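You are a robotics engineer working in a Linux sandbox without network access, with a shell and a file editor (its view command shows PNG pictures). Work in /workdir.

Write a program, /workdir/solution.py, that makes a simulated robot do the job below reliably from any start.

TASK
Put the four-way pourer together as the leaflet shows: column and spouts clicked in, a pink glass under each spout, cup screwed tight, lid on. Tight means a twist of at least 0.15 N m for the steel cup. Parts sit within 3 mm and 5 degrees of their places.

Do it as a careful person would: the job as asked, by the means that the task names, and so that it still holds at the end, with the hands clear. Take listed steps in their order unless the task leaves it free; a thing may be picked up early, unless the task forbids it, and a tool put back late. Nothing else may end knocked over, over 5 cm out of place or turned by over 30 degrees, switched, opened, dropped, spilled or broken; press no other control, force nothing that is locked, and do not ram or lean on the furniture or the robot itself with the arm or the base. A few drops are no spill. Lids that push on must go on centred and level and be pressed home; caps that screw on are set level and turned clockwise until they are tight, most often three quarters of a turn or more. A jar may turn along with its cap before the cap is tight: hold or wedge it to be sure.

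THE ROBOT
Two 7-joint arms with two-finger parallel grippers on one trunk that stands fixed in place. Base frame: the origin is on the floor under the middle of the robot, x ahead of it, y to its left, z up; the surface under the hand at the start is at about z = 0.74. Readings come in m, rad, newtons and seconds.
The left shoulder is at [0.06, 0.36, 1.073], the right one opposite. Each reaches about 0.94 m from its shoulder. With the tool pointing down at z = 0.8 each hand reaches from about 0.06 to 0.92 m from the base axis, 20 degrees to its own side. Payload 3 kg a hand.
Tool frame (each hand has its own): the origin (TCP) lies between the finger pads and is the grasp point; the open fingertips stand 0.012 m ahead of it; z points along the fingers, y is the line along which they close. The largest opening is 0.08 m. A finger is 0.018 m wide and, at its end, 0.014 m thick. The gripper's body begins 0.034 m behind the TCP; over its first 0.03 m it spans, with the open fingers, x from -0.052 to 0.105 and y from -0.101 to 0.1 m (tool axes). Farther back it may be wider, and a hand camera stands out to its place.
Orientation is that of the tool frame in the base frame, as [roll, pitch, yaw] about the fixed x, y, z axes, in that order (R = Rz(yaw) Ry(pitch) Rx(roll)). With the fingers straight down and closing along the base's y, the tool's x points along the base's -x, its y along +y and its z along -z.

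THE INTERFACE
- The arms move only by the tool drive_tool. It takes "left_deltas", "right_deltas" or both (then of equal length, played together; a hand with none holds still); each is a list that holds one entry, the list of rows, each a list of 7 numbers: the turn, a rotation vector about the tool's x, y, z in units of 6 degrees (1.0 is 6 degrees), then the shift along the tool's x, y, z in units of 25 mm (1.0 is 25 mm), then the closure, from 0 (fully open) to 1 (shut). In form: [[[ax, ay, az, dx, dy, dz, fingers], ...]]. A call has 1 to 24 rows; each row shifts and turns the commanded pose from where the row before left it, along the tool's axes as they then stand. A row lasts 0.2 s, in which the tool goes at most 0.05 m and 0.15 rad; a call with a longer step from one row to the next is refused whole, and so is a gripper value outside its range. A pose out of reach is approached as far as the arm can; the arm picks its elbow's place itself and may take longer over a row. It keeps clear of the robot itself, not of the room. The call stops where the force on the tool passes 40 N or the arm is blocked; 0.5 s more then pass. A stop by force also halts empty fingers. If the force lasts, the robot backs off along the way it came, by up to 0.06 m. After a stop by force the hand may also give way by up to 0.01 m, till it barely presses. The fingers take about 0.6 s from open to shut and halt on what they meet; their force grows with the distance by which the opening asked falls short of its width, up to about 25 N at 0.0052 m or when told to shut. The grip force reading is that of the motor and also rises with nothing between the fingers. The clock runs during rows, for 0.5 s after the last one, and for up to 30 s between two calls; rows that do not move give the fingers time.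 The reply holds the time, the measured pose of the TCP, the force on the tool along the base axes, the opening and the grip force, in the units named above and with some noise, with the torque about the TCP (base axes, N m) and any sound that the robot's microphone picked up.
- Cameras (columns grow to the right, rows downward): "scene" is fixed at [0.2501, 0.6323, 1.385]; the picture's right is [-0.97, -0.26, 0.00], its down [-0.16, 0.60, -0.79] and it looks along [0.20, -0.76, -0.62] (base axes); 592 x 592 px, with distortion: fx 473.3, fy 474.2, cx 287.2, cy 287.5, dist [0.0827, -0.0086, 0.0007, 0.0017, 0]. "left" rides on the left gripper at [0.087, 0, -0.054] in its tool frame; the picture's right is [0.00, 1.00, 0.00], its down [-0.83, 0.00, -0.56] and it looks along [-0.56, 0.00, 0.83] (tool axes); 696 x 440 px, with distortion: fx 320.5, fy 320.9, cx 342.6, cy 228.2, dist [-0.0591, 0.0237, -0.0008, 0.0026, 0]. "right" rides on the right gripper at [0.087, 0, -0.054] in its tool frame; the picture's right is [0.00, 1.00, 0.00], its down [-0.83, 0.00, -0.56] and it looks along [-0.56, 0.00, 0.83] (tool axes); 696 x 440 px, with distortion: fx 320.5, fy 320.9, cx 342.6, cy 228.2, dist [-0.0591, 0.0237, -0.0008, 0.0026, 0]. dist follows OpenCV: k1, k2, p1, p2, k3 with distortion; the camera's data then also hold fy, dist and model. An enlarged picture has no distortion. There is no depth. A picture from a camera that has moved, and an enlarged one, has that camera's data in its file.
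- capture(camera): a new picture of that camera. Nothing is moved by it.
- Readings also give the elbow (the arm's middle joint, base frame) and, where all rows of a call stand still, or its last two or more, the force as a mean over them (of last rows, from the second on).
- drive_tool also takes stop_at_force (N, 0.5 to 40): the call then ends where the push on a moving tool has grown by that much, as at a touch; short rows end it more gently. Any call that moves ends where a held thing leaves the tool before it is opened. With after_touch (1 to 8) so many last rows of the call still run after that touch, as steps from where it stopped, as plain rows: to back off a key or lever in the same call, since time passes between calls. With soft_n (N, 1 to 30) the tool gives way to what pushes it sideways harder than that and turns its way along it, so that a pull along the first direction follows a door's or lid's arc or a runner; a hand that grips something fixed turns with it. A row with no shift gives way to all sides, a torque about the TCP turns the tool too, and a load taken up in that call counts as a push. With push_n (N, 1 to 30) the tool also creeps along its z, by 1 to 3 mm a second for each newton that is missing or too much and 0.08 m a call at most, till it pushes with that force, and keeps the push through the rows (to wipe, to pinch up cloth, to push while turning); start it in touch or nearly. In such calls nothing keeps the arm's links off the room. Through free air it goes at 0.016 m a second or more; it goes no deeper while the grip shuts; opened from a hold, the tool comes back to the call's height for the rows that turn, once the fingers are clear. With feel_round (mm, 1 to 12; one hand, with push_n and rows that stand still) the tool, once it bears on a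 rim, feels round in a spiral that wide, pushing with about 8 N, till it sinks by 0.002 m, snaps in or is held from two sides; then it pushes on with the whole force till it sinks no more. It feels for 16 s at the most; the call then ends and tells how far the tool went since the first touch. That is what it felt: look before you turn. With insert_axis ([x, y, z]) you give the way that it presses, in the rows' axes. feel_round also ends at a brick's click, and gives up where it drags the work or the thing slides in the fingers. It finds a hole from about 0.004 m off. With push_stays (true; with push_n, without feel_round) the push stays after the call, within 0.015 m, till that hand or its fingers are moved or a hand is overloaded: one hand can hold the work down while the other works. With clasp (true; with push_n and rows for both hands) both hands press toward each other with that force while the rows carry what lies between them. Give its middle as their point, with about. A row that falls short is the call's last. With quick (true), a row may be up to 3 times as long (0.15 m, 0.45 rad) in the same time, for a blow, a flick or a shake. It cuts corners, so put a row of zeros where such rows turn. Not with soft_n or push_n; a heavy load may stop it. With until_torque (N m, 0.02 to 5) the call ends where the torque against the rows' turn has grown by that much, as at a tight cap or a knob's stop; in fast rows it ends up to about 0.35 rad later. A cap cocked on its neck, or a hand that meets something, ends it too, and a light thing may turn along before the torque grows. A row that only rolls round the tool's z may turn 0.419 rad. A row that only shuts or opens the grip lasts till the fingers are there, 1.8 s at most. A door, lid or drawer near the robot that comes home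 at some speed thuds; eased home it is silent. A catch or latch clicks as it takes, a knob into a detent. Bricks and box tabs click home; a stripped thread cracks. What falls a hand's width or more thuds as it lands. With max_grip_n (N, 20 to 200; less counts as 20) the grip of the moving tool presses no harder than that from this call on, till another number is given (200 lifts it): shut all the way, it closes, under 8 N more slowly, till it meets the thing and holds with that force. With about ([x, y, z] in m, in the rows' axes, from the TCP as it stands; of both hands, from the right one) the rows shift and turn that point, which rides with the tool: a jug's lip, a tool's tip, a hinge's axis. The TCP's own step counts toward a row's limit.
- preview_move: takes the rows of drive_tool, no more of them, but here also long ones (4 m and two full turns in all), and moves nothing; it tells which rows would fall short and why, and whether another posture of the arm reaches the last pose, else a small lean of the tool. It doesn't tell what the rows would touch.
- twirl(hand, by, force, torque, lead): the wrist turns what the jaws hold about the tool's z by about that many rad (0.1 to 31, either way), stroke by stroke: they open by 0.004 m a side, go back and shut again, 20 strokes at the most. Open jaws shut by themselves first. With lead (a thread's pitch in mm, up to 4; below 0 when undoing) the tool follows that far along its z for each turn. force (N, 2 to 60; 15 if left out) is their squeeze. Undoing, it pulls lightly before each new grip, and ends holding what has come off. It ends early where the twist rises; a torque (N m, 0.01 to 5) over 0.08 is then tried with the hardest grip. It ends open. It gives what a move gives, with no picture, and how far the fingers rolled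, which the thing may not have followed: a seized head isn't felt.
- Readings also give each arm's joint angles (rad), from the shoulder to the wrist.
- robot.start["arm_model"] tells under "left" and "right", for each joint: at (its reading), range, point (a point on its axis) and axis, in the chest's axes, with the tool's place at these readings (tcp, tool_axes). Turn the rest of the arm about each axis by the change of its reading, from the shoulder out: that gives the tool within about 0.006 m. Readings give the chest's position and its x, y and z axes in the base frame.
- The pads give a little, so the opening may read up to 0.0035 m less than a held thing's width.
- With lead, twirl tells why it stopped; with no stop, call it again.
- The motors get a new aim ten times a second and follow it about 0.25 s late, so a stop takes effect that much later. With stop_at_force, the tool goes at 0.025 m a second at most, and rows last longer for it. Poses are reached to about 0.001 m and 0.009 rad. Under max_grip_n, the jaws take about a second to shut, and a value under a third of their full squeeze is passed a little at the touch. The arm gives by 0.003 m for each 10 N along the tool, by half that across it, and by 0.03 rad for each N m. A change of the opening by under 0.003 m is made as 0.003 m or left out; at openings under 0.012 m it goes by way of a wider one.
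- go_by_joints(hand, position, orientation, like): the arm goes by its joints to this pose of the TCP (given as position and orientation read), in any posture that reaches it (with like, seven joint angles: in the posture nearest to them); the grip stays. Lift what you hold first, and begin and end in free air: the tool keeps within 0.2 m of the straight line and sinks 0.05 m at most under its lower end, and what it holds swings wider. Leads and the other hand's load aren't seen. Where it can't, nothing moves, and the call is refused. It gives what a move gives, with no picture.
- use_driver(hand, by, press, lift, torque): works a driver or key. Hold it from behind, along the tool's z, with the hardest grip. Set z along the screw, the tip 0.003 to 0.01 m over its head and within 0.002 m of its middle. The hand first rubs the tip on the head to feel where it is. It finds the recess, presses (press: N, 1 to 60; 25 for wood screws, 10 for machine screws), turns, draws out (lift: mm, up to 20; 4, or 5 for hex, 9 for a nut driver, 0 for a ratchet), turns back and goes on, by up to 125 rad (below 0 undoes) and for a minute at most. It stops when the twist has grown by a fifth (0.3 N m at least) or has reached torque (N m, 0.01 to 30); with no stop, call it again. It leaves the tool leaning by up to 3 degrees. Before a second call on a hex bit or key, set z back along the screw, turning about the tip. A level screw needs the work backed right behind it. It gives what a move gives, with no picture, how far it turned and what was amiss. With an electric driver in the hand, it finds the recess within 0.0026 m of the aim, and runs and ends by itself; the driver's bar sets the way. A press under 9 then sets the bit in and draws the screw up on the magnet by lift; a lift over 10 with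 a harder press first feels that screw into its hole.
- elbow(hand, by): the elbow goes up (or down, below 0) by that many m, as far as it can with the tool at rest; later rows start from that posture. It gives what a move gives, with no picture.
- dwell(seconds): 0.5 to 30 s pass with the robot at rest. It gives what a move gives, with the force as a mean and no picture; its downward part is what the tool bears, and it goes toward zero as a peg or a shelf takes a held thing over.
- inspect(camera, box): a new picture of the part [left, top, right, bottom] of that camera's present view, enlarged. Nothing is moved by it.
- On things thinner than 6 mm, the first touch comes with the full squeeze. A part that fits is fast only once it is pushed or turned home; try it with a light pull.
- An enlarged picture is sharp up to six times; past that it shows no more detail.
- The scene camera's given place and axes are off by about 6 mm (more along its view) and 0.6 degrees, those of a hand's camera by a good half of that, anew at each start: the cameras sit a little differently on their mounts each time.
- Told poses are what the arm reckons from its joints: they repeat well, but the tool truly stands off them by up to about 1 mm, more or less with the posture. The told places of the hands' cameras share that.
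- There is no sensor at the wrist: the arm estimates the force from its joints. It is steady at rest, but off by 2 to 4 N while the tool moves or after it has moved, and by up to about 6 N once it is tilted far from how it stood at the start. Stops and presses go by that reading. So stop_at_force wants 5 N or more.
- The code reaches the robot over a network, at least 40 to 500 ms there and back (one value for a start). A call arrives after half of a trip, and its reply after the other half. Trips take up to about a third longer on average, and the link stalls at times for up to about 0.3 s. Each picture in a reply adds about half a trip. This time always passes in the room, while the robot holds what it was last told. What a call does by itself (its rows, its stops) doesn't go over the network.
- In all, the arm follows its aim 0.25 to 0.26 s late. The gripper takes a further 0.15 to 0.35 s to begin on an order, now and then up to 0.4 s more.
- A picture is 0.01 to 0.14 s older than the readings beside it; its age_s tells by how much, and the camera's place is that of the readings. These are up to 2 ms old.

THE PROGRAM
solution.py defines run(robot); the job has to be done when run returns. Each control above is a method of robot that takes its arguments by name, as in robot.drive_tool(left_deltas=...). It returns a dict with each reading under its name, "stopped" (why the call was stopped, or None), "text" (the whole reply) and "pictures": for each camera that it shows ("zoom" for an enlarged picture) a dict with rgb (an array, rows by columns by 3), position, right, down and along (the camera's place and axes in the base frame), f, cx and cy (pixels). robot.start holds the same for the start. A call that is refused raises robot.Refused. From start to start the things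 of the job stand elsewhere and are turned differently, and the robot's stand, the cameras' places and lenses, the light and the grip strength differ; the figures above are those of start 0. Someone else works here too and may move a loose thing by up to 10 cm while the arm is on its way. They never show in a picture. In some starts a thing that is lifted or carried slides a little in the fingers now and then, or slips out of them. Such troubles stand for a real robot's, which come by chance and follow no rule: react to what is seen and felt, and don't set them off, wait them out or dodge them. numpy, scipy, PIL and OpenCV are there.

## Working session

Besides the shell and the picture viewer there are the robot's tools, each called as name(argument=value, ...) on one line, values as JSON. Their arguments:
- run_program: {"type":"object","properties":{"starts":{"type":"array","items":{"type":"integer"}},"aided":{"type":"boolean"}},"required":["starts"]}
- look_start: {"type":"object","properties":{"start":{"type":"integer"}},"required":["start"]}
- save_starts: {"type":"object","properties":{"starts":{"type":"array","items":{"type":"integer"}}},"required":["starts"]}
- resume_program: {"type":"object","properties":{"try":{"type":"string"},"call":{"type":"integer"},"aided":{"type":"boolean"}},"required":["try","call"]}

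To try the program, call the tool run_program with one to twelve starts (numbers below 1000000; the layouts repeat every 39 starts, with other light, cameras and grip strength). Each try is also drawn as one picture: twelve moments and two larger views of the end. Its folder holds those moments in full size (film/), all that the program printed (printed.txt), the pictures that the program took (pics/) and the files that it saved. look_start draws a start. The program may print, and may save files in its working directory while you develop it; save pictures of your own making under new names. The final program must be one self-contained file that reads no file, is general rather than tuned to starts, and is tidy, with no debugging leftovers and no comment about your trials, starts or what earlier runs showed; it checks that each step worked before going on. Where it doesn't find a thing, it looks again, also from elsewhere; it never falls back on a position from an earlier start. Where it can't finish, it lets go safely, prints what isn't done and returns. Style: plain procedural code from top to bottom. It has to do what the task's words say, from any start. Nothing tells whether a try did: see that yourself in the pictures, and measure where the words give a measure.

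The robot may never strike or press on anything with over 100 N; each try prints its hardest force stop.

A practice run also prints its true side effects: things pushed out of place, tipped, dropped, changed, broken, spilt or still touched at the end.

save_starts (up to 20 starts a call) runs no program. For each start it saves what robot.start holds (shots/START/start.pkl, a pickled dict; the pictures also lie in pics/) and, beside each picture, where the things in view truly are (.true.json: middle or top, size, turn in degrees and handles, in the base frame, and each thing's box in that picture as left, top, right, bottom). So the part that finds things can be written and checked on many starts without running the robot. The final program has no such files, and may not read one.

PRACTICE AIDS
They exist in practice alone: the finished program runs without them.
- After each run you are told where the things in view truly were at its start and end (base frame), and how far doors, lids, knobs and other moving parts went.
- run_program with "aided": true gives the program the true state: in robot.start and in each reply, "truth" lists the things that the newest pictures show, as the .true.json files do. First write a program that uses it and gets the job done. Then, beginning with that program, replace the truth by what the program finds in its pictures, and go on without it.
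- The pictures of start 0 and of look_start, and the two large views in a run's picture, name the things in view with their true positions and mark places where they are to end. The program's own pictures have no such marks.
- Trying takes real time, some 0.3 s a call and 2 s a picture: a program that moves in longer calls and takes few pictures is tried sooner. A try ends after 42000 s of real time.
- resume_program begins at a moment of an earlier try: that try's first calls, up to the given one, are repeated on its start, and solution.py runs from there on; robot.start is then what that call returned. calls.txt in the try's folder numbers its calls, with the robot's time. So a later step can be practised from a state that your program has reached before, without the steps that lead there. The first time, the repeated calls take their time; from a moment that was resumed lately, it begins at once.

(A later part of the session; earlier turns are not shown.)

run_program(starts=[0,2,4,5], aided=true)

```text
start 0: the program ran to its end; ended at 655 s after 388 calls; force stops 0; side effects: none; picture: runs/017_start0/film.png
truly, at the start (base frame, m): pourer foot middle [0.584, -0.07, 0.761], turned 15.0 degrees; red cross piece middle [0.607, 0.174, 0.746], turned -151.0 degrees; pink shot glass middle [0.326, -0.118, 0.772], turned -65.0 degrees; pink shot glass middle [0.386, -0.28, 0.772], turned -47.0 degrees; pink shot glass middle [0.47, -0.305, 0.772], turned 6.0 degrees; pink shot glass middle [0.336, -0.441, 0.772], turned -22.0 degrees; red lid middle [0.557, -0.433, 0.754], turned -83.0 degrees; square column middle [0.443, 0.086, 0.801], turned -90.0 degrees; spout middle [0.391, -0.04, 0.749], turned 118.0 degrees; spout middle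 [0.328, 0.033, 0.749], turned 118.0 degrees; spout middle [0.33, -0.194, 0.749], turned 174.0 degrees; spout middle [0.436, 0.186, 0.749], turned 92.0 degrees; steel cup middle [0.554, -0.294, 0.768], turned 119.0 degrees
truly, at the end (base frame, m): pourer foot middle [0.584, -0.07, 0.761], turned 15.0 degrees; red cross piece middle [0.607, 0.174, 0.746], turned -151.0 degrees; pink shot glass middle [0.326, -0.118, 0.772], turned -65.0 degrees; pink shot glass middle [0.386, -0.28, 0.772], turned -47.0 degrees; pink shot glass middle [0.47, -0.305, 0.772], turned 6.0 degrees; pink shot glass middle [0.336, -0.441, 0.772], turned -22.0 degrees; red lid middle [0.557, -0.433, 0.754], turned -83.0 degrees; square column middle [0.584, -0.07, 0.818], turned -75.0 degrees; spout middle [0.598, 0.133, 0.749], turned 74.0 degrees; spout middle [0.375, 0.064, 0.769], turned -152.0 degrees; spout middle [0.33, -0.194, 0.749], turned 174.0 degrees; spout middle [0.436, 0.186, 0.749], turned 92.0 degrees; steel cup middle [0.689, -0.393, 0.775], turned 157.0 degrees
Trouble: the spout slipped out of the fingers
Trouble: the spout didn't stay where it was put
Trouble: not found: spout
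Trouble: not found: spout
Trouble: not found: cup, spout
Trouble: not found: spout
Not done: the glass and all after it.

start 2: the program ran to its end; ended at 653 s after 327 calls; force stops 0; side effects: none; picture: runs/017_start2/film.png
truly, at the start (base frame, m): pourer foot middle [0.591, -0.078, 0.761], turned -88.0 degrees; red cross piece middle [0.62, 0.28, 0.746], turned -81.0 degrees; pink shot glass middle [0.442, -0.046, 0.772], turned -167.0 degrees; pink shot glass middle [0.414, -0.356, 0.772], turned -42.0 degrees; pink shot glass middle [0.593, -0.445, 0.772], turned -128.0 degrees; pink shot glass middle [0.531, -0.367, 0.772], turned 92.0 degrees; red lid middle [0.721, -0.265, 0.754], turned 20.0 degrees; square column middle [0.493, 0.186, 0.801], turned -90.0 degrees; spout middle [0.469, 0.331, 0.749], turned 62.0 degrees; spout middle [0.615, 0.126, 0.749], turned -158.0 degrees; spout middle [0.349, -0.151, 0.749], turned 154.0 degrees; spout middle [0.407, 0.031, 0.749], turned -165.0 degrees; steel cup middle [0.585, -0.268, 0.768], turned 175.0 degrees; pourer leaflet middle [0.84, 0.061, 0.873], turned -85.0 degrees
truly, at the end (base frame, m): pourer foot middle [0.591, -0.078, 0.761], turned -88.0 degrees; red cross piece middle [0.62, 0.28, 0.746], turned -81.0 degrees; pink shot glass middle [0.442, -0.046, 0.772], turned -167.0 degrees; pink shot glass middle [0.414, -0.356, 0.772], turned -42.0 degrees; pink shot glass middle [0.593, -0.445, 0.772], turned -128.0 degrees; pink shot glass middle [0.531, -0.367, 0.772], turned 92.0 degrees; red lid middle [0.721, -0.265, 0.754], turned 20.0 degrees; square column middle [0.591, -0.078, 0.818], turned -88.0 degrees; spout middle [0.469, 0.331, 0.749], turned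 62.0 degrees; spout middle [0.437, 0.12, 0.756], turned 96.0 degrees; spout middle [0.349, -0.151, 0.749], turned 154.0 degrees; spout middle [0.407, 0.031, 0.749], turned -165.0 degrees; steel cup middle [0.585, -0.268, 0.768], turned 175.0 degrees
Trouble: the spout didn't stay where it was put
Trouble: not found: spout
Trouble: not found: spout
Trouble: not found: spout
Trouble: not found: spout
Trouble: not found: spout
Not done: the glass and all after it.

start 4: the program ran to its end; ended at 563 s after 322 calls; force stops 0; side effects: none; picture: runs/017_start4/film.png
truly, at the start (base frame, m): pourer foot middle [0.45, -0.146, 0.761], turned 152.0 degrees; red cross piece middle [0.643, 0.095, 0.746], turned -96.0 degrees; pink shot glass middle [0.371, -0.366, 0.772], turned 166.0 degrees; pink shot glass middle [0.313, -0.471, 0.772], turned 81.0 degrees; pink shot glass middle [0.551, -0.453, 0.772], turned 179.0 degrees; pink shot glass middle [0.504, -0.355, 0.772], turned -51.0 degrees; red lid middle [0.711, -0.319, 0.754], turned 2.0 degrees; square column middle [0.443, 0.136, 0.801], turned -90.0 degrees; spout middle [0.311, 0.019, 0.749], turned -147.0 degrees; spout middle [0.53, 0.21, 0.749], turned -123.0 degrees; spout middle [0.376, 0.008, 0.749], turned 85.0 degrees; spout middle [0.614, -0.06, 0.749], turned 47.0 degrees; steel cup middle [0.618, -0.29, 0.768], turned -87.0 degrees; pourer leaflet middle [0.857, 0.007, 0.873], turned -94.0 degrees
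truly, at the end (base frame, m): pourer foot middle [0.449, -0.146, 0.761], turned 152.0 degrees; red cross piece middle [0.643, 0.095, 0.746], turned -96.0 degrees; pink shot glass middle [0.371, -0.366, 0.772], turned 166.0 degrees; pink shot glass middle [0.313, -0.471, 0.772], turned 81.0 degrees; pink shot glass middle [0.551, -0.453, 0.772], turned 179.0 degrees; pink shot glass middle [0.504, -0.355, 0.772], turned -51.0 degrees; red lid middle [0.711, -0.319, 0.754], turned 2.0 degrees; square column middle [0.449, -0.146, 0.818], turned -118.0 degrees; spout middle [0.377, 0.067, 0.765], turned -9.0 degrees; spout middle [0.364, 0.191, 0.775], turned 171.0 degrees; spout middle [0.699, 0.244, 0.749], turned 38.0 degrees; spout middle [0.377, 0.159, 0.765], turned -6.0 degrees; steel cup middle [0.538, 0.007, 0.775], turned -45.0 degrees
Trouble: the views of the foot disagree
Trouble: the views of the foot disagree
Trouble: the leaflet is not to be seen
Trouble: the spout didn't stay where it was put
Trouble: the spout didn't stay where it was put
Trouble: not found: spout
Not done: the glass and all after it.

start 5: the program crashed; ended at 288 s after 198 calls; force stops 0; side effects: pourer spout0 is still touched; picture: runs/017_start5/film.png
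truly, at the start (base frame, m): pourer foot middle [0.395, -0.122, 0.761], turned 176.0 degrees; red cross piece middle [0.572, 0.171, 0.746], turned 58.0 degrees; pink shot glass middle [0.39, 0.015, 0.772], turned -90.0 degrees; pink shot glass middle [0.34, -0.285, 0.772], turned -32.0 degrees; pink shot glass middle [0.609, -0.405, 0.772], turned -4.0 degrees; pink shot glass middle [0.646, -0.238, 0.772], turned -105.0 degrees; red lid middle [0.442, -0.387, 0.754], turned 113.0 degrees; square column middle [0.443, 0.186, 0.801], turned -90.0 degrees; spout middle [0.301, 0.168, 0.749], turned 88.0 degrees; spout middle [0.536, -0.038, 0.749], turned -147.0 degrees; spout middle [0.444, 0.325, 0.749], turned 100.0 degrees; spout middle [0.348, 0.073, 0.749], turned -67.0 degrees; steel cup middle [0.609, -0.133, 0.768], turned -88.0 degrees; pourer leaflet middle [0.824, 0.118, 0.873], turned -79.0 degrees; shot glass middle [0.803, -0.254, 0.772], turned 90.0 degrees
truly, at the end (base frame, m): pourer foot middle [0.395, -0.123, 0.761], turned 176.0 degrees; red cross piece middle [0.572, 0.171, 0.746], turned 58.0 degrees; pink shot glass middle [0.39, 0.015, 0.772], turned -90.0 degrees; pink shot glass middle [0.34, -0.285, 0.772], turned -32.0 degrees; pink shot glass middle [0.646, -0.238, 0.772], turned -105.0 degrees; red lid middle [0.442, -0.387, 0.754], turned 113.0 degrees; square column middle [0.395, -0.123, 0.818], turned -94.0 degrees; spout middle [0.302, 0.168, 0.861], turned 89.0 degrees; spout middle [0.377, 0.255, 0.765], turned 14.0 degrees; spout middle [0.444, 0.325, 0.749], turned 100.0 degrees; spout middle [0.377, 0.162, 0.765], turned 1.0 degrees; steel cup middle [0.665, 0.047, 0.775], turned -113.0 degrees
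Trouble: the right arm fell short of its aim
Trouble: the right arm fell short of its aim
Trouble: the right arm fell short of its aim
Trouble: the right arm fell short of its aim
Trouble: the right arm fell short of its aim
Trouble: the right arm fell short of its aim
Traceback (most recent call last):
  File "solution.py", line 1459, in run
    _run(Rec(robot))
    ~~~~^^^^^^^^^^^^
  File "solution.py", line 1397, in run
    call_up(job, hand)
    ~~~~~~~^^^^^^^^^^^
  File "solution.py", line 482, in call_up
    travel(job, other_hand(hand), WAITING[other_hand(hand)])
    ~~~~~~^^^^^^^^^^^^^^^^^^^^^^^^^^^^^^^^^^^^^^^^^^^^^^^^^^
  File "solution.py", line 476, in travel
    travel(job, hand, arm_chain(job, hand, posture)[0][0], detour=False)
    ~~~~~~^^^^^^^^^^^^^^^^^^^^^^^^^^^^^^^^^^^^^^^^^^^^^^^^^^^^^^^^^^^^^^
  File "solution.py", line 471, in travel
    raise RuntimeError("the %s arm finds no clear way" % hand)
RuntimeError: the right arm finds no clear way
```

```bash
cd /workdir/dev; wc -l src/*; cat src/00_head* src/10_frames* src/12_consts* src/20_shapes* src/25_parts*
```

```text
   27 src/00_head.py
   55 src/10_frames.py
    6 src/12_consts.py
   57 src/20_shapes.py
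   44 src/25_parts.py
  161 src/30_arms.py
  134 src/35_moves.py
  185 src/40_edges.py
  145 src/45_look.py
  113 src/50_find.py
  136 src/55_stock.py
  178 src/60_plan.py
  157 src/70_handle.py
 1398 total
import cv2
import numpy as np
from numpy.linalg import inv, norm
from scipy.ndimage import gaussian_filter1d, maximum_filter, maximum_filter1d
from scipy.optimize import least_squares
from scipy.spatial.transform import Rotation

MM = 0.001
HANDS = ("left", "right")
TABLE_TOP = 0.74
FULL_OPENING = 0.08
PIXEL_MIDDLE = 0.5
CORNERS = [(1, 1), (-1, 1), (-1, -1), (1, -1)]
SIDES = [(1, 0), (0, 1), (-1, 0), (0, -1)]
REST_POSTURE = np.array([0, 0, 0, 2.0, 0, 1.14, -0.785])
LEAST_BEND = np.array([-9, -9, -9, 0.62, -9, -9, -9])
ROOMY = 40 * MM
BERTH = {"leaflet": 8 * MM}
BULK = {"spout": 2, "cup": 2, "column": 1}
WANTED = {"column": 1, "glass": 4, "cross": 1, "cup": 1, "spout": 4, "lid": 1}
ROUND = ("glass", "cup", "spout", "lid")
HOVER = 60 * MM
SEEN = 0.4
GLIMPSED = 0.3
FURNITURE = ("table", "leaflet", "rack")


# ---------------------------------------------------------------- frames

def frame(position=(0, 0, 0), axes=None):
    pose = np.eye(4)
    pose[:3, 3] = position
    if axes is not None:
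        pose[:3, :3] = axes
    return pose


def turn(axis, degrees):
    return frame(axes=Rotation.from_euler(axis, degrees, degrees=True).as_matrix())


def shift(x=0.0, y=0.0, z=0.0):
    return frame((x, y, z))


def apply(pose, points):
    return points @ pose[:3, :3].T + pose[:3, 3]


def unit(vectors):
    return vectors / (norm(vectors, axis=-1, keepdims=True) + 1e-12)


def nudged(pose, step):
    """The pose turned about its own origin by step[:3] and shifted by step[3:] (base axes)."""
    return frame(pose[:3, 3] + step[3:], Rotation.from_rotvec(step[:3]).as_matrix() @ pose[:3, :3])


def step_between(start, end):
    """The step that nudged() needs to get from start to end."""
    swing = Rotation.from_matrix(end[:3, :3] @ start[:3, :3].T).as_rotvec()
    return np.r_[swing, end[:3, 3] - start[:3, 3]]


def differ(first, second):
    change = step_between(first, second)
    return norm(change[3:]) > 4 * MM or norm(change[:3]) > 0.08


def tilt_of(pose):
    return np.degrees(np.arccos(np.clip(pose[2, 2], -1, 1)))


def heading_of(vector):
    return np.degrees(np.arctan2(vector[1], vector[0]))


def apart(first, second):
    """Level distance between two poses."""
    return norm(first[:2, 3] - second[:2, 3])


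DOWN = turn("y", 180)
CAMERA_MOUNT = frame((0.0865, 0, -0.0535)) @ turn("y", -34.28) @ turn("z", 90)
WAITING = {"left": shift(0.33, 0.42, 1.15) @ DOWN, "right": shift(0.31, -0.38, 1.15) @ DOWN}
CROSSING = {"left": shift(0.45, 0.20, 1.10) @ DOWN, "right": shift(0.45, -0.24, 1.10) @ DOWN}


# ---------------------------------------------------------------- shapes (given in mm)
# A shape has solids, which hide things and are in the way, and wires, the edges that it shows.

def box(half_x, half_y, bottom, top, x=0, y=0):
    return {"low": MM * np.array([x - half_x, y - half_y, bottom]),
            "high": MM * np.array([x + half_x, y + half_y, top])}


def cone(bottom, top, bottom_radius, top_radius):
    widest = max(bottom_radius, top_radius)
    return dict(box(widest, widest, bottom, top), radii=MM * np.array([bottom_radius, top_radius]))


def hull_of(solid, grow=0.0):
    """Points round the bottom and the top of a solid, grown by so much."""
    low, high = solid["low"] - grow, solid["high"] + grow
    if "radii" not in solid:
        return np.array(np.meshgrid(*zip(low, high))).reshape(3, -1).T
    return np.array([(radius * np.cos(angle), radius * np.sin(angle), z) for angle in np.arange(16) * np.pi / 8
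                     for radius, z in zip(solid["radii"] + grow, (low[2], high[2]))])


def line(*corners):
    return [MM * np.array(corners, float)]


def ring(radius, z, x=0, y=0):
    angles = np.linspace(0, 2 * np.pi, 97)
    return line(*[(x + radius * np.cos(a), y + radius * np.sin(a), z) for a in angles])


def oblong(half_x, half_y, z, x=0, y=0):
    return line(*[(x + a * half_x, y + b * half_y, z) for a, b in CORNERS + CORNERS[:1]])


def uprights(half_x, half_y, bottom, top, x=0, y=0):
    return [line((x + a * half_x, y + b * half_y, bottom), (x + a * half_x, y + b * half_y, top))[0]
            for a, b in CORNERS]


def shape(solids, wires, spacing, clear=False):
    """Sample the wires every so many mm, with the way that they run there."""
    points, ways = [], []
    for wire in wires:
        legs = np.diff(wire, axis=0)
        run_up = np.r_[0, np.cumsum(norm(legs, axis=1))]
        count = max(2, int(run_up[-1] / (spacing * MM)))
        at = (np.arange(count) + 0.5) / count * run_up[-1]
        leg = np.searchsorted(run_up, at) - 1
        points.append(wire[leg] + unit(legs[leg]) * (at - run_up[leg])[:, None])
        ways.append(unit(legs[leg]))
    low = np.min([solid["low"] for solid in solids], axis=0)
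    high = np.max([solid["high"] for solid in solids], axis=0)
    return {"solids": solids, "points": np.vstack(points), "ways": np.vstack(ways), "clear": clear,
            "spacing": spacing * MM, "middle": (low + high) / 2, "radius": norm(high - low) / 2}


def cross_wires(z):
    corners = [(a * c + b * s, b * c - a * s, z) for c, s in SIDES for a, b in [(13, 13), (74, 13), (74, -13)]]
    return line(*corners, corners[0])


def rings(radius, z, places):
    return [ring(radius, z, x, y)[0] for x, y in places]


OUTLETS = [(60 * a, 60 * b) for a, b in SIDES]
RACK_HOLES = [(-35, 46 * k) for k in (-1.5, -0.5, 0.5, 1.5)]
SHAPES = {
    "table": shape([box(350, 450, -30, 0), box(700, 100, -700, 1200, y=-558), box(100, 700, -700, 1200, x=458)],
                   oblong(349.5, 449.5, 0), 10),
    "leaflet": shape([box(148.5, 210, -60, 0, x=148.5)],
                     oblong(148.5, 210, 0, x=148.5) + oblong(43.2, 202, 0, x=138.7) + oblong(131, 67, 0, x=138.7)
                     + oblong(34, 34, 0, x=45.5, y=-134), 8),
    "rack": shape([box(60, 85, 0, 25)], oblong(60, 85, 25) + oblong(60, 85, 0) + rings(5.4, 25, RACK_HOLES), 2.5),
    "foot": shape([box(90, 90, 0, 22), box(17, 17, 22, 42)],
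                  oblong(90, 90, 22) + oblong(17, 17, 42) + oblong(10.45, 10.45, 42) + rings(21.25, 22, OUTLETS), 2.5),
    "column": shape([box(10, 10, 0, 20), box(12, 12, 20, 88), box(8, 8, 88, 98), cone(98, 111, 3.8, 3.8)],
                    oblong(10, 10, 1.5) + uprights(10, 10, 1.5, 20) + oblong(12, 12, 20) + uprights(12, 12, 20, 88)
                    + oblong(12, 12, 88) + uprights(8, 8, 88, 97.8) + oblong(8, 8, 97.8), 1.5),
    "cross": shape([box(74, 13, 0, 12), box(13, 74, 0, 12)],
                   cross_wires(12) + cross_wires(0.3) + oblong(8.5, 8.5, 12) + rings(5, 12, OUTLETS), 2),
    "glass": shape([cone(0, 64, 19.2, 22.7)], ring(22.7, 64) + ring(21.3, 64), 2, clear=True),
    "cup": shape([cone(0, 14, 18, 18), cone(14, 32, 18, 28), cone(32, 70, 28, 28)],
                 ring(18, 0) + ring(18, 14) + ring(27.95, 70) + ring(24.9, 70), 2),
    "spout": shape([cone(0, 3, 3, 4.5), cone(3, 19, 4.5, 4.5), cone(19, 34.5, 8.9, 8.9), cone(34.5, 36, 8.9, 7.4)],
                   ring(3, 0) + ring(8.9, 19) + ring(8.9, 34.5) + ring(7.4, 36), 1),
    "lid": shape([cone(0, 8, 24, 24), cone(8, 11.3, 29, 29), cone(11.3, 27.5, 8, 8)],
                 ring(28.9, 8) + ring(28.9, 11.3) + ring(8, 11.3) + ring(7.8, 27.5), 2),
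}
SHAPES["spare"] = SHAPES["glass"]


def finger_shape(width):
    """The two fingers at an opening (m), in the tool frame."""
    half = width / MM / 2
    steps = [(9, 0, 14.5, -6.5, 11), (10, 8, 20, -13, -6.5), (10.5, 11, 27, -40, -13)]
    return shape([box(x, (outer - inner) / 2, low, high, y=side * (half + (inner + outer) / 2))
                  for x, inner, outer, low, high in steps for side in (-1, 1)], ring(1, 0), 1)
```

```bash
cd /workdir/dev; cat src/30_arms* src/35_moves*
```

```text
# ---------------------------------------------------------------- reach and clearance

def arm_chain(job, hand, joints):
    """Tool poses, joint points and joint axes for an array of postures."""
    model = job["robot"].start["arm_model"][hand]
    axes_now = np.tile(np.transpose(job["robot"].start["chest axes"]), (len(joints), 1, 1))
    origin = np.array(job["robot"].start["chest position"])
    points, axes = np.empty((2, len(joints), 7, 3))
    for j, (axis, point) in enumerate(zip(unit(np.array(model["axis"])), np.array(model["point"]))):
        points[:, j], axes[:, j] = axes_now @ point + origin, axes_now @ axis
        skew, angle = np.cross(np.eye(3), axis), (joints[:, j] - model["at"][j])[:, None, None]
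        axes_now = axes_now @ (np.eye(3) + np.sin(angle) * skew + (1 - np.cos(angle)) * (skew @ skew))
        origin = points[:, j] - axes_now @ point
    tools = np.tile(np.eye(4), (len(joints), 1, 1))
    tools[:, :3, :3] = axes_now @ np.transpose(model["tool_axes"])
    tools[:, :3, 3] = axes_now @ np.array(model["tcp"]) + origin
    return tools, points, axes


def solve_arm(job, hand, targets, joints=None):
    """Postures for an array of tool poses, and how far (rad) each keeps from the joints' ends.

    From given joints the arm moves as little as it can, as it does in rows; else it keeps its elbow up.
    """
    low, high = np.transpose(job["robot"].start["arm_model"][hand]["range"])
    low = np.maximum(low, LEAST_BEND)
    pull = np.zeros(7)
    if joints is None:
        pull = np.array([0.3, 0.03, 0.3, 0.03, 0.06, 0.02, 0.02])
        joints = np.tile(REST_POSTURE, (len(targets), 1))
        _, points, axes = arm_chain(job, hand, joints[:1])
        out = targets[:, :3, 3] - 0.2 * targets[:, :3, 2] - points[0, 0]
        bearing = np.arctan2(out[:, 1], out[:, 0])
        roll = axes[0, 6, 2] * (np.arctan2(-targets[:, 0, 1], targets[:, 1, 1]) - bearing)
        joints[:, 0] = axes[0, 0, 2] * bearing
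        joints[:, 6] += (roll - joints[:, 6] + np.pi) % (2 * np.pi) - np.pi
    for round_ in range(30 if pull.any() else 10):
        tools, points, axes = arm_chain(job, hand, joints)
        swing = Rotation.from_matrix(targets[:, :3, :3] @ tools[:, :3, :3].swapaxes(1, 2)).as_rotvec()
        error = np.c_[targets[:, :3, 3] - tools[:, :3, 3], 0.3 * swing][..., None]
        rates = np.concatenate([np.cross(axes, tools[:, None, :3, 3] - points), 0.3 * axes], axis=2)
        drift = pull * (REST_POSTURE - joints) + 0.5 * (pull > 0) * (np.clip(joints, low + 0.3, high - 0.3) - joints)
        drift = drift[..., None] * (round_ < 26)
        step = (rates @ np.linalg.solve(rates.swapaxes(1, 2) @ rates + 1e-4 * np.eye(6),
                                        error - rates.swapaxes(1, 2) @ drift) + drift)[..., 0]
        joints = np.clip(joints + step / np.maximum(1, np.abs(step).max(axis=1, keepdims=True) / 0.3), low, high)
    spare = np.minimum(joints - low, high - joints).min(axis=1)
    return joints, np.where(np.abs(error).max(axis=(1, 2)) < 1 * MM, spare, -1.0)


def hand_balls(width):
    """Balls (x, y, z, radius) that cover the hand at an opening (m), in the tool frame."""
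    half = width / MM / 2
    balls = [(x, side * (half + y), z, 4) for side in (-1, 1) for x in (-5, 5) for y in (4, 10.5) for z in (8, 0)]
    balls += [(x, side * (half + y), z, 6) for side in (-1, 1) for x in (-5, 5)
              for y, z in ((12, -9), (17, -18), (21, -27))]
    balls += [(x, y, -45, 11) for x in (-11, 11) for y in np.linspace(-92, 92, 15)]
    balls += [(0, y, z, radius) for y in np.linspace(-80, 80, 7) for z, radius in ((-65, 26), (-92, 30))]
    balls += [(-42, y, z, 13) for y in (-8, 8) for z in (-68, -86)]
    balls += [(92, 0, -74, 23), (65, 0, -88, 12), (45, 0, -96, 12), (-42, 42, -135, 30), (-42, -42, -135, 30)]
    balls += [(0, 0, z, 48) for z in (-140, -175, -210, -245)]
    return MM * np.array(balls)


def place_balls(tools, balls):
    centres = balls[:, :3] @ tools[:, :3, :3].swapaxes(1, 2) + tools[:, None, :3, 3]
    return np.dstack([centres, np.broadcast_to(balls[:, 3], centres.shape[:2])])


def arm_balls(job, hand, joints):
    """Balls that cover elbow, forearm and wrist in an array of postures."""
    _, points, axes = arm_chain(job, hand, joints)
    elbow, wrist = points[:, 3], points[:, 5]
    back = axes[:, 4] * np.sign(((elbow - wrist) * axes[:, 4]).sum(axis=1, keepdims=True))
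    inward = axes[:, 5] * (1 if hand == "right" else -1)
    balls = [(elbow + 0.05 * axes[:, 3], 0.065), (elbow - 0.05 * axes[:, 3], 0.065), (wrist, 0.06),
             (wrist + 0.075 * inward, 0.06), (wrist + 0.1 * back + 0.08 * inward, 0.045),
             (wrist + 0.2 * back + 0.02 * inward, 0.065), (wrist + 0.3 * back, 0.065)]
    return np.stack([np.c_[centre, np.full(len(joints), radius)] for centre, radius in balls], axis=1)


def gaps(balls, things):
    """For each solid of the things and each set of balls, the least distance between them, up to ROOMY."""
    balls = np.ascontiguousarray(np.moveaxis(balls, -1, 0), np.float32)
    low, high = (balls[:3] - balls[3]).min(axis=2).T, (balls[:3] + balls[3]).max(axis=2).T
    found = [np.full(len(low), ROOMY)]
    for thing in things:
        form, middle, back = SHAPES[thing["kind"]], middle_of(thing), np.float32(inv(thing["pose"]))
        near = norm(np.clip(middle, low, high) - middle, axis=1) < form["radius"] + ROOMY
        x, y, z = np.tensordot(back[:3, :3], balls[:3, near], 1) + back[:3, 3, None, None]
        for solid in form["solids"] if near.any() else []:
            ends = np.float32([solid["low"], solid["high"]]).T
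            out = [np.maximum(first - at, at - last) for at, (first, last) in zip((x, y, z), ends)]
            if "radii" in solid:
                out[:2] = [np.sqrt(x * x + y * y) - np.interp(z, ends[2], solid["radii"])]
            gap = (np.sqrt(sum(np.maximum(part, 0) ** 2 for part in out)) - balls[3, near]).min(axis=1)
            found.append(found[0].copy())
            found[-1][near] = np.minimum(gap - BERTH.get(thing["kind"], 0), ROOMY)
    return np.array(found)


def other_hand(hand):
    return "left" if hand == "right" else "right"


def joints_of(job, hand):
    return np.array(job["reading"][hand + "_joint angles"])


def obstacles(job, *left_out):
    return [thing for thing in job["things"] if not thing["hand"] and all(thing is not t for t in left_out)]


def arm_clearance(job, hand, joints, balls, things, other_waits=False):
    """For each posture, the room round the arm and the balls that ride on its tool."""
    other = other_hand(hand)
    resting = job["waiting"][other] if other_waits else joints_of(job, other)[None]
    theirs = np.r_[arm_balls(job, other, resting)[0],
                   place_balls(arm_chain(job, other, resting)[0], hand_balls(0.0)[::-3])[0]]
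    arm = arm_balls(job, hand, joints) + [0, 0, 0, 10 * MM]
    ours = np.concatenate([place_balls(arm_chain(job, hand, joints)[0], balls), arm], axis=1)
    large = ours[:, ours[0, :, 3] > 20 * MM, None]
    between = norm(large[..., :3] - theirs[:, :3], axis=-1) - large[..., 3] - theirs[:, 3]
    return np.minimum(gaps(ours, things).min(axis=0), between.min(axis=(1, 2)) - 30 * MM)


def riding_balls(job, hand):
    """Balls that cover the hand as it is now, with what it holds."""
    balls = [hand_balls(job["reading"][hand + "_width"])]
    for thing in job["things"]:
        if thing["hand"] == hand:
            points = outline(SHAPES[thing["kind"]], np.ones(3))[0][::5]
            balls.append(np.c_[apply(thing["in_hand"], points), np.full(len(points), 5 * MM)])
    return np.vstack(balls)


def crowding(room):
    return 8 * MM / np.maximum(room, MM) - 8 * MM / ROOMY


def rate_poses(job, hand, tools, width, things, room, rise=0.0):
    """A cost for each tool pose; infinite where the arm can't get there from above with that much room."""
    costs = np.full(len(tools), np.inf)
    balls = hand_balls(width)
    able = np.flatnonzero(gaps(place_balls(tools, balls), things).min(axis=0) >= room)
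    if len(able):
        lifted = [shift(z=z) @ tools[able] for z in np.unique(rise * np.array([0, 0.2, 0.5, 1]))]
        by_hand = gaps(np.hstack([place_balls(poses, balls) for poses in lifted]), things)
        above, spare_above = solve_arm(job, hand, lifted[-1])
        joints, spare = solve_arm(job, hand, lifted[0], above)
        spare = np.minimum(spare, spare_above)
        by_arm = np.min([arm_clearance(job, hand, q, balls[-4:], things, True) for q in (joints, above)], axis=0)
        cost = crowding(by_hand).sum(axis=0) + crowding(by_arm) + 0.15 / np.maximum(spare, 0.01) \
            + 0.1 * (joints[:, [0, 2, 4]] ** 2).sum(axis=1) + 0.05 * np.abs(joints[:, 6] - joints_of(job, hand)[6])
        costs[able] = np.where((spare > 0.06) & (by_hand.min(axis=0) >= room) & (by_arm >= 10 * MM), cost, np.inf)
    for tried in job["ill_tried"][hand]:
        costs += 8 * ((norm(tools[:, :3, :3] - tried[:3, :3], axis=(1, 2)) < 0.7)
                      & (norm(tools[:, :2, 3] - tried[:2, 3], axis=1) < 0.03))
    return np.where(norm(tools[:, :2, 3] - WAITING[other_hand(hand)][:2, 3], axis=1) > 0.22, costs, np.inf)


# ---------------------------------------------------------------- moving

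def tool_pose(job, hand):
    reading = job["reading"]
    return frame(reading[hand + "_position"], Rotation.from_euler("xyz", reading[hand + "_orientation"]).as_matrix())


def held_by(job, hand):
    return next((thing for thing in job["things"] if thing["hand"] == hand), None)


def lose(job, thing, how):
    """Strike a part off the list, so that it is looked for again."""
    job["things"] = [other for other in job["things"] if other is not thing]
    raise RuntimeError("the %s %s" % (thing["kind"], how))


def take_reading(job, hand, reply):
    """Keep a reply's readings, carry a held thing along, and notice if it has gone."""
    job["reading"] = reply
    job["snapped"] |= "snap" in reply.get("heard", "")
    job["aim"][hand] = tool_pose(job, hand)
    thing = held_by(job, hand)
    if thing:
        thing["pose"] = tool_pose(job, hand) @ thing["in_hand"]
        if reply[hand + "_width"] < 4 * MM:
            lose(job, thing, "slipped out of the fingers")
    return reply


def play(job, hand, rows, **options):
    rows = [[float(value) for value in row] + [job["closure"][hand]] for row in rows]
    return take_reading(job, hand, job["robot"].drive_tool(**{hand + "_deltas": [rows]}, **options))


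def drive(job, hand, target, stride=35 * MM, touch=None):
    """Go straight to a pose. With touch (N) the move may end early on something: then True is returned."""
    start = job["aim"][hand]
    whole = step_between(start, target)
    count = max(1, int(np.ceil(max(norm(whole[3:]) / stride, norm(whole[:3]) / 0.12))))
    poses = [nudged(start, whole * i / count) for i in range(count)]
    rows = [np.r_[np.degrees(whole[:3] @ pose[:3, :3]) / 6, whole[3:] @ pose[:3, :3] / 0.025] / count for pose in poses]
    for first in range(0, count, 24):
        reply = play(job, hand, rows[first:first + 24], **({"stop_at_force": touch} if touch else {}))
        if reply["stopped"] and touch:
            return True
        if reply["stopped"]:
            raise RuntimeError("the %s arm was stopped: %s" % (hand, reply["stopped"]))
    short = step_between(tool_pose(job, hand), target)
    if norm(short[3:]) > 12 * MM or norm(short[:3]) > 0.1:
        raise RuntimeError("the %s arm fell short of its aim" % hand)
    job["aim"][hand] = target
    return False


def set_fingers(job, hand, width):
    """Drive the fingers to an opening (m) and return the one that they reach."""
    aim, closure = job["aim"][hand], float(np.clip(1 - width / FULL_OPENING, 0, 1))
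    if closure != job["closure"][hand]:
        job["closure"][hand] = closure
        if not play(job, hand, [np.zeros(6)])["stopped"]:
            job["aim"][hand] = aim
    return job["reading"][hand + "_width"]


def swing(job, hand, target, joints):
    orientation = Rotation.from_matrix(target[:3, :3]).as_euler("xyz")
    reply = take_reading(job, hand, job["robot"].go_by_joints(
        hand=hand, position=target[:3, 3].tolist(), orientation=orientation.tolist(), like=joints.tolist()))
    if reply["stopped"]:
        raise RuntimeError("the %s arm was stopped: %s" % (hand, reply["stopped"]))


def align(job, hand, target):
    """Go to a pose near by. By the joints the arm gets there more exactly than by rows."""
    joints, spare = solve_arm(job, hand, target[None], joints_of(job, hand)[None])
    if spare[0] < 0:
        raise RuntimeError("the %s arm can't reach its aim" % hand)
    swing(job, hand, target, joints[0])


def routes(job, hand, target):
    """Clear ways to a pose, best first: how far to rise, then the pose over the target and its posture."""
    lifts = np.array([shift(z=z) for z in np.arange(0, 0.29, 0.04)])
    balls, things = riding_balls(job, hand), obstacles(job)
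    ups, up_spare = solve_arm(job, hand, lifts @ job["aim"][hand], np.tile(joints_of(job, hand), (len(lifts), 1)))
    final = solve_arm(job, hand, target[None])[0]
    downs, down_spare = solve_arm(job, hand, lifts @ target, np.tile(final, (len(lifts), 1)))
    up_room, down_room = [arm_clearance(job, hand, joints, balls, things) for joints in (ups, downs)]
    up_good = np.logical_and.accumulate((up_spare >= 0) & (up_room >= min(up_room[0], 4 * MM) - 2 * MM))
    down_good = np.logical_and.accumulate((down_spare > 0.02) & (down_room >= min(down_room[0], 4 * MM) - 2 * MM))
    found, ramp = [], np.linspace(-3 * MM, 60 * MM, 25)
    for up, down in sorted(np.argwhere(np.outer(up_good, down_good)).tolist(), key=sum):
        if found and up + down > min(found)[0]:
            break
        room = arm_clearance(job, hand, np.linspace(ups[up], downs[down], 25), balls, things)
        if (room > np.minimum(8 * MM, np.minimum(up_room[up_good].max() + ramp,
                                                 down_room[down_good].max() + ramp[::-1]))).all():
            found.append((up + down + 0.3 * (ROOMY - room.min()) / MM, up, down))
    return [(lifts[up], lifts[down] @ target, downs[down]) for _, up, down in sorted(found)]


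def travel(job, hand, target, detour=True):
    """Bring the tool to a pose through free air: up, across by the joints, and down."""
    if norm(step_between(job["aim"][hand], target)) < 3 * MM:
        return
    if detour:
        job["bound_for"] = hand, target
    for lift, over, joints in routes(job, hand, target)[:1]:
        if lift[2, 3] > 0:
            drive(job, hand, lift @ job["aim"][hand])
        try:
            swing(job, hand, over, joints)
        except job["robot"].Refused as refusal:
            log("refused", refusal)
            break
        if over[2, 3] > target[2, 3] + MM:
            drive(job, hand, target)
        return
    if not detour:
        raise RuntimeError("the %s arm finds no clear way" % hand)
    log("detour")
    halfway = (joints_of(job, hand) + solve_arm(job, hand, target[None])[0][0]) / 2
    posture = solve_arm(job, hand, CROSSING[hand][None])[0]
    posture[0, 6] = halfway[6]
    travel(job, hand, arm_chain(job, hand, posture)[0][0], detour=False)
    travel(job, hand, target, detour=False)


def call_up(job, hand):
    """Make room for a hand: the other one goes to its waiting place."""
    travel(job, other_hand(hand), WAITING[other_hand(hand)])
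```

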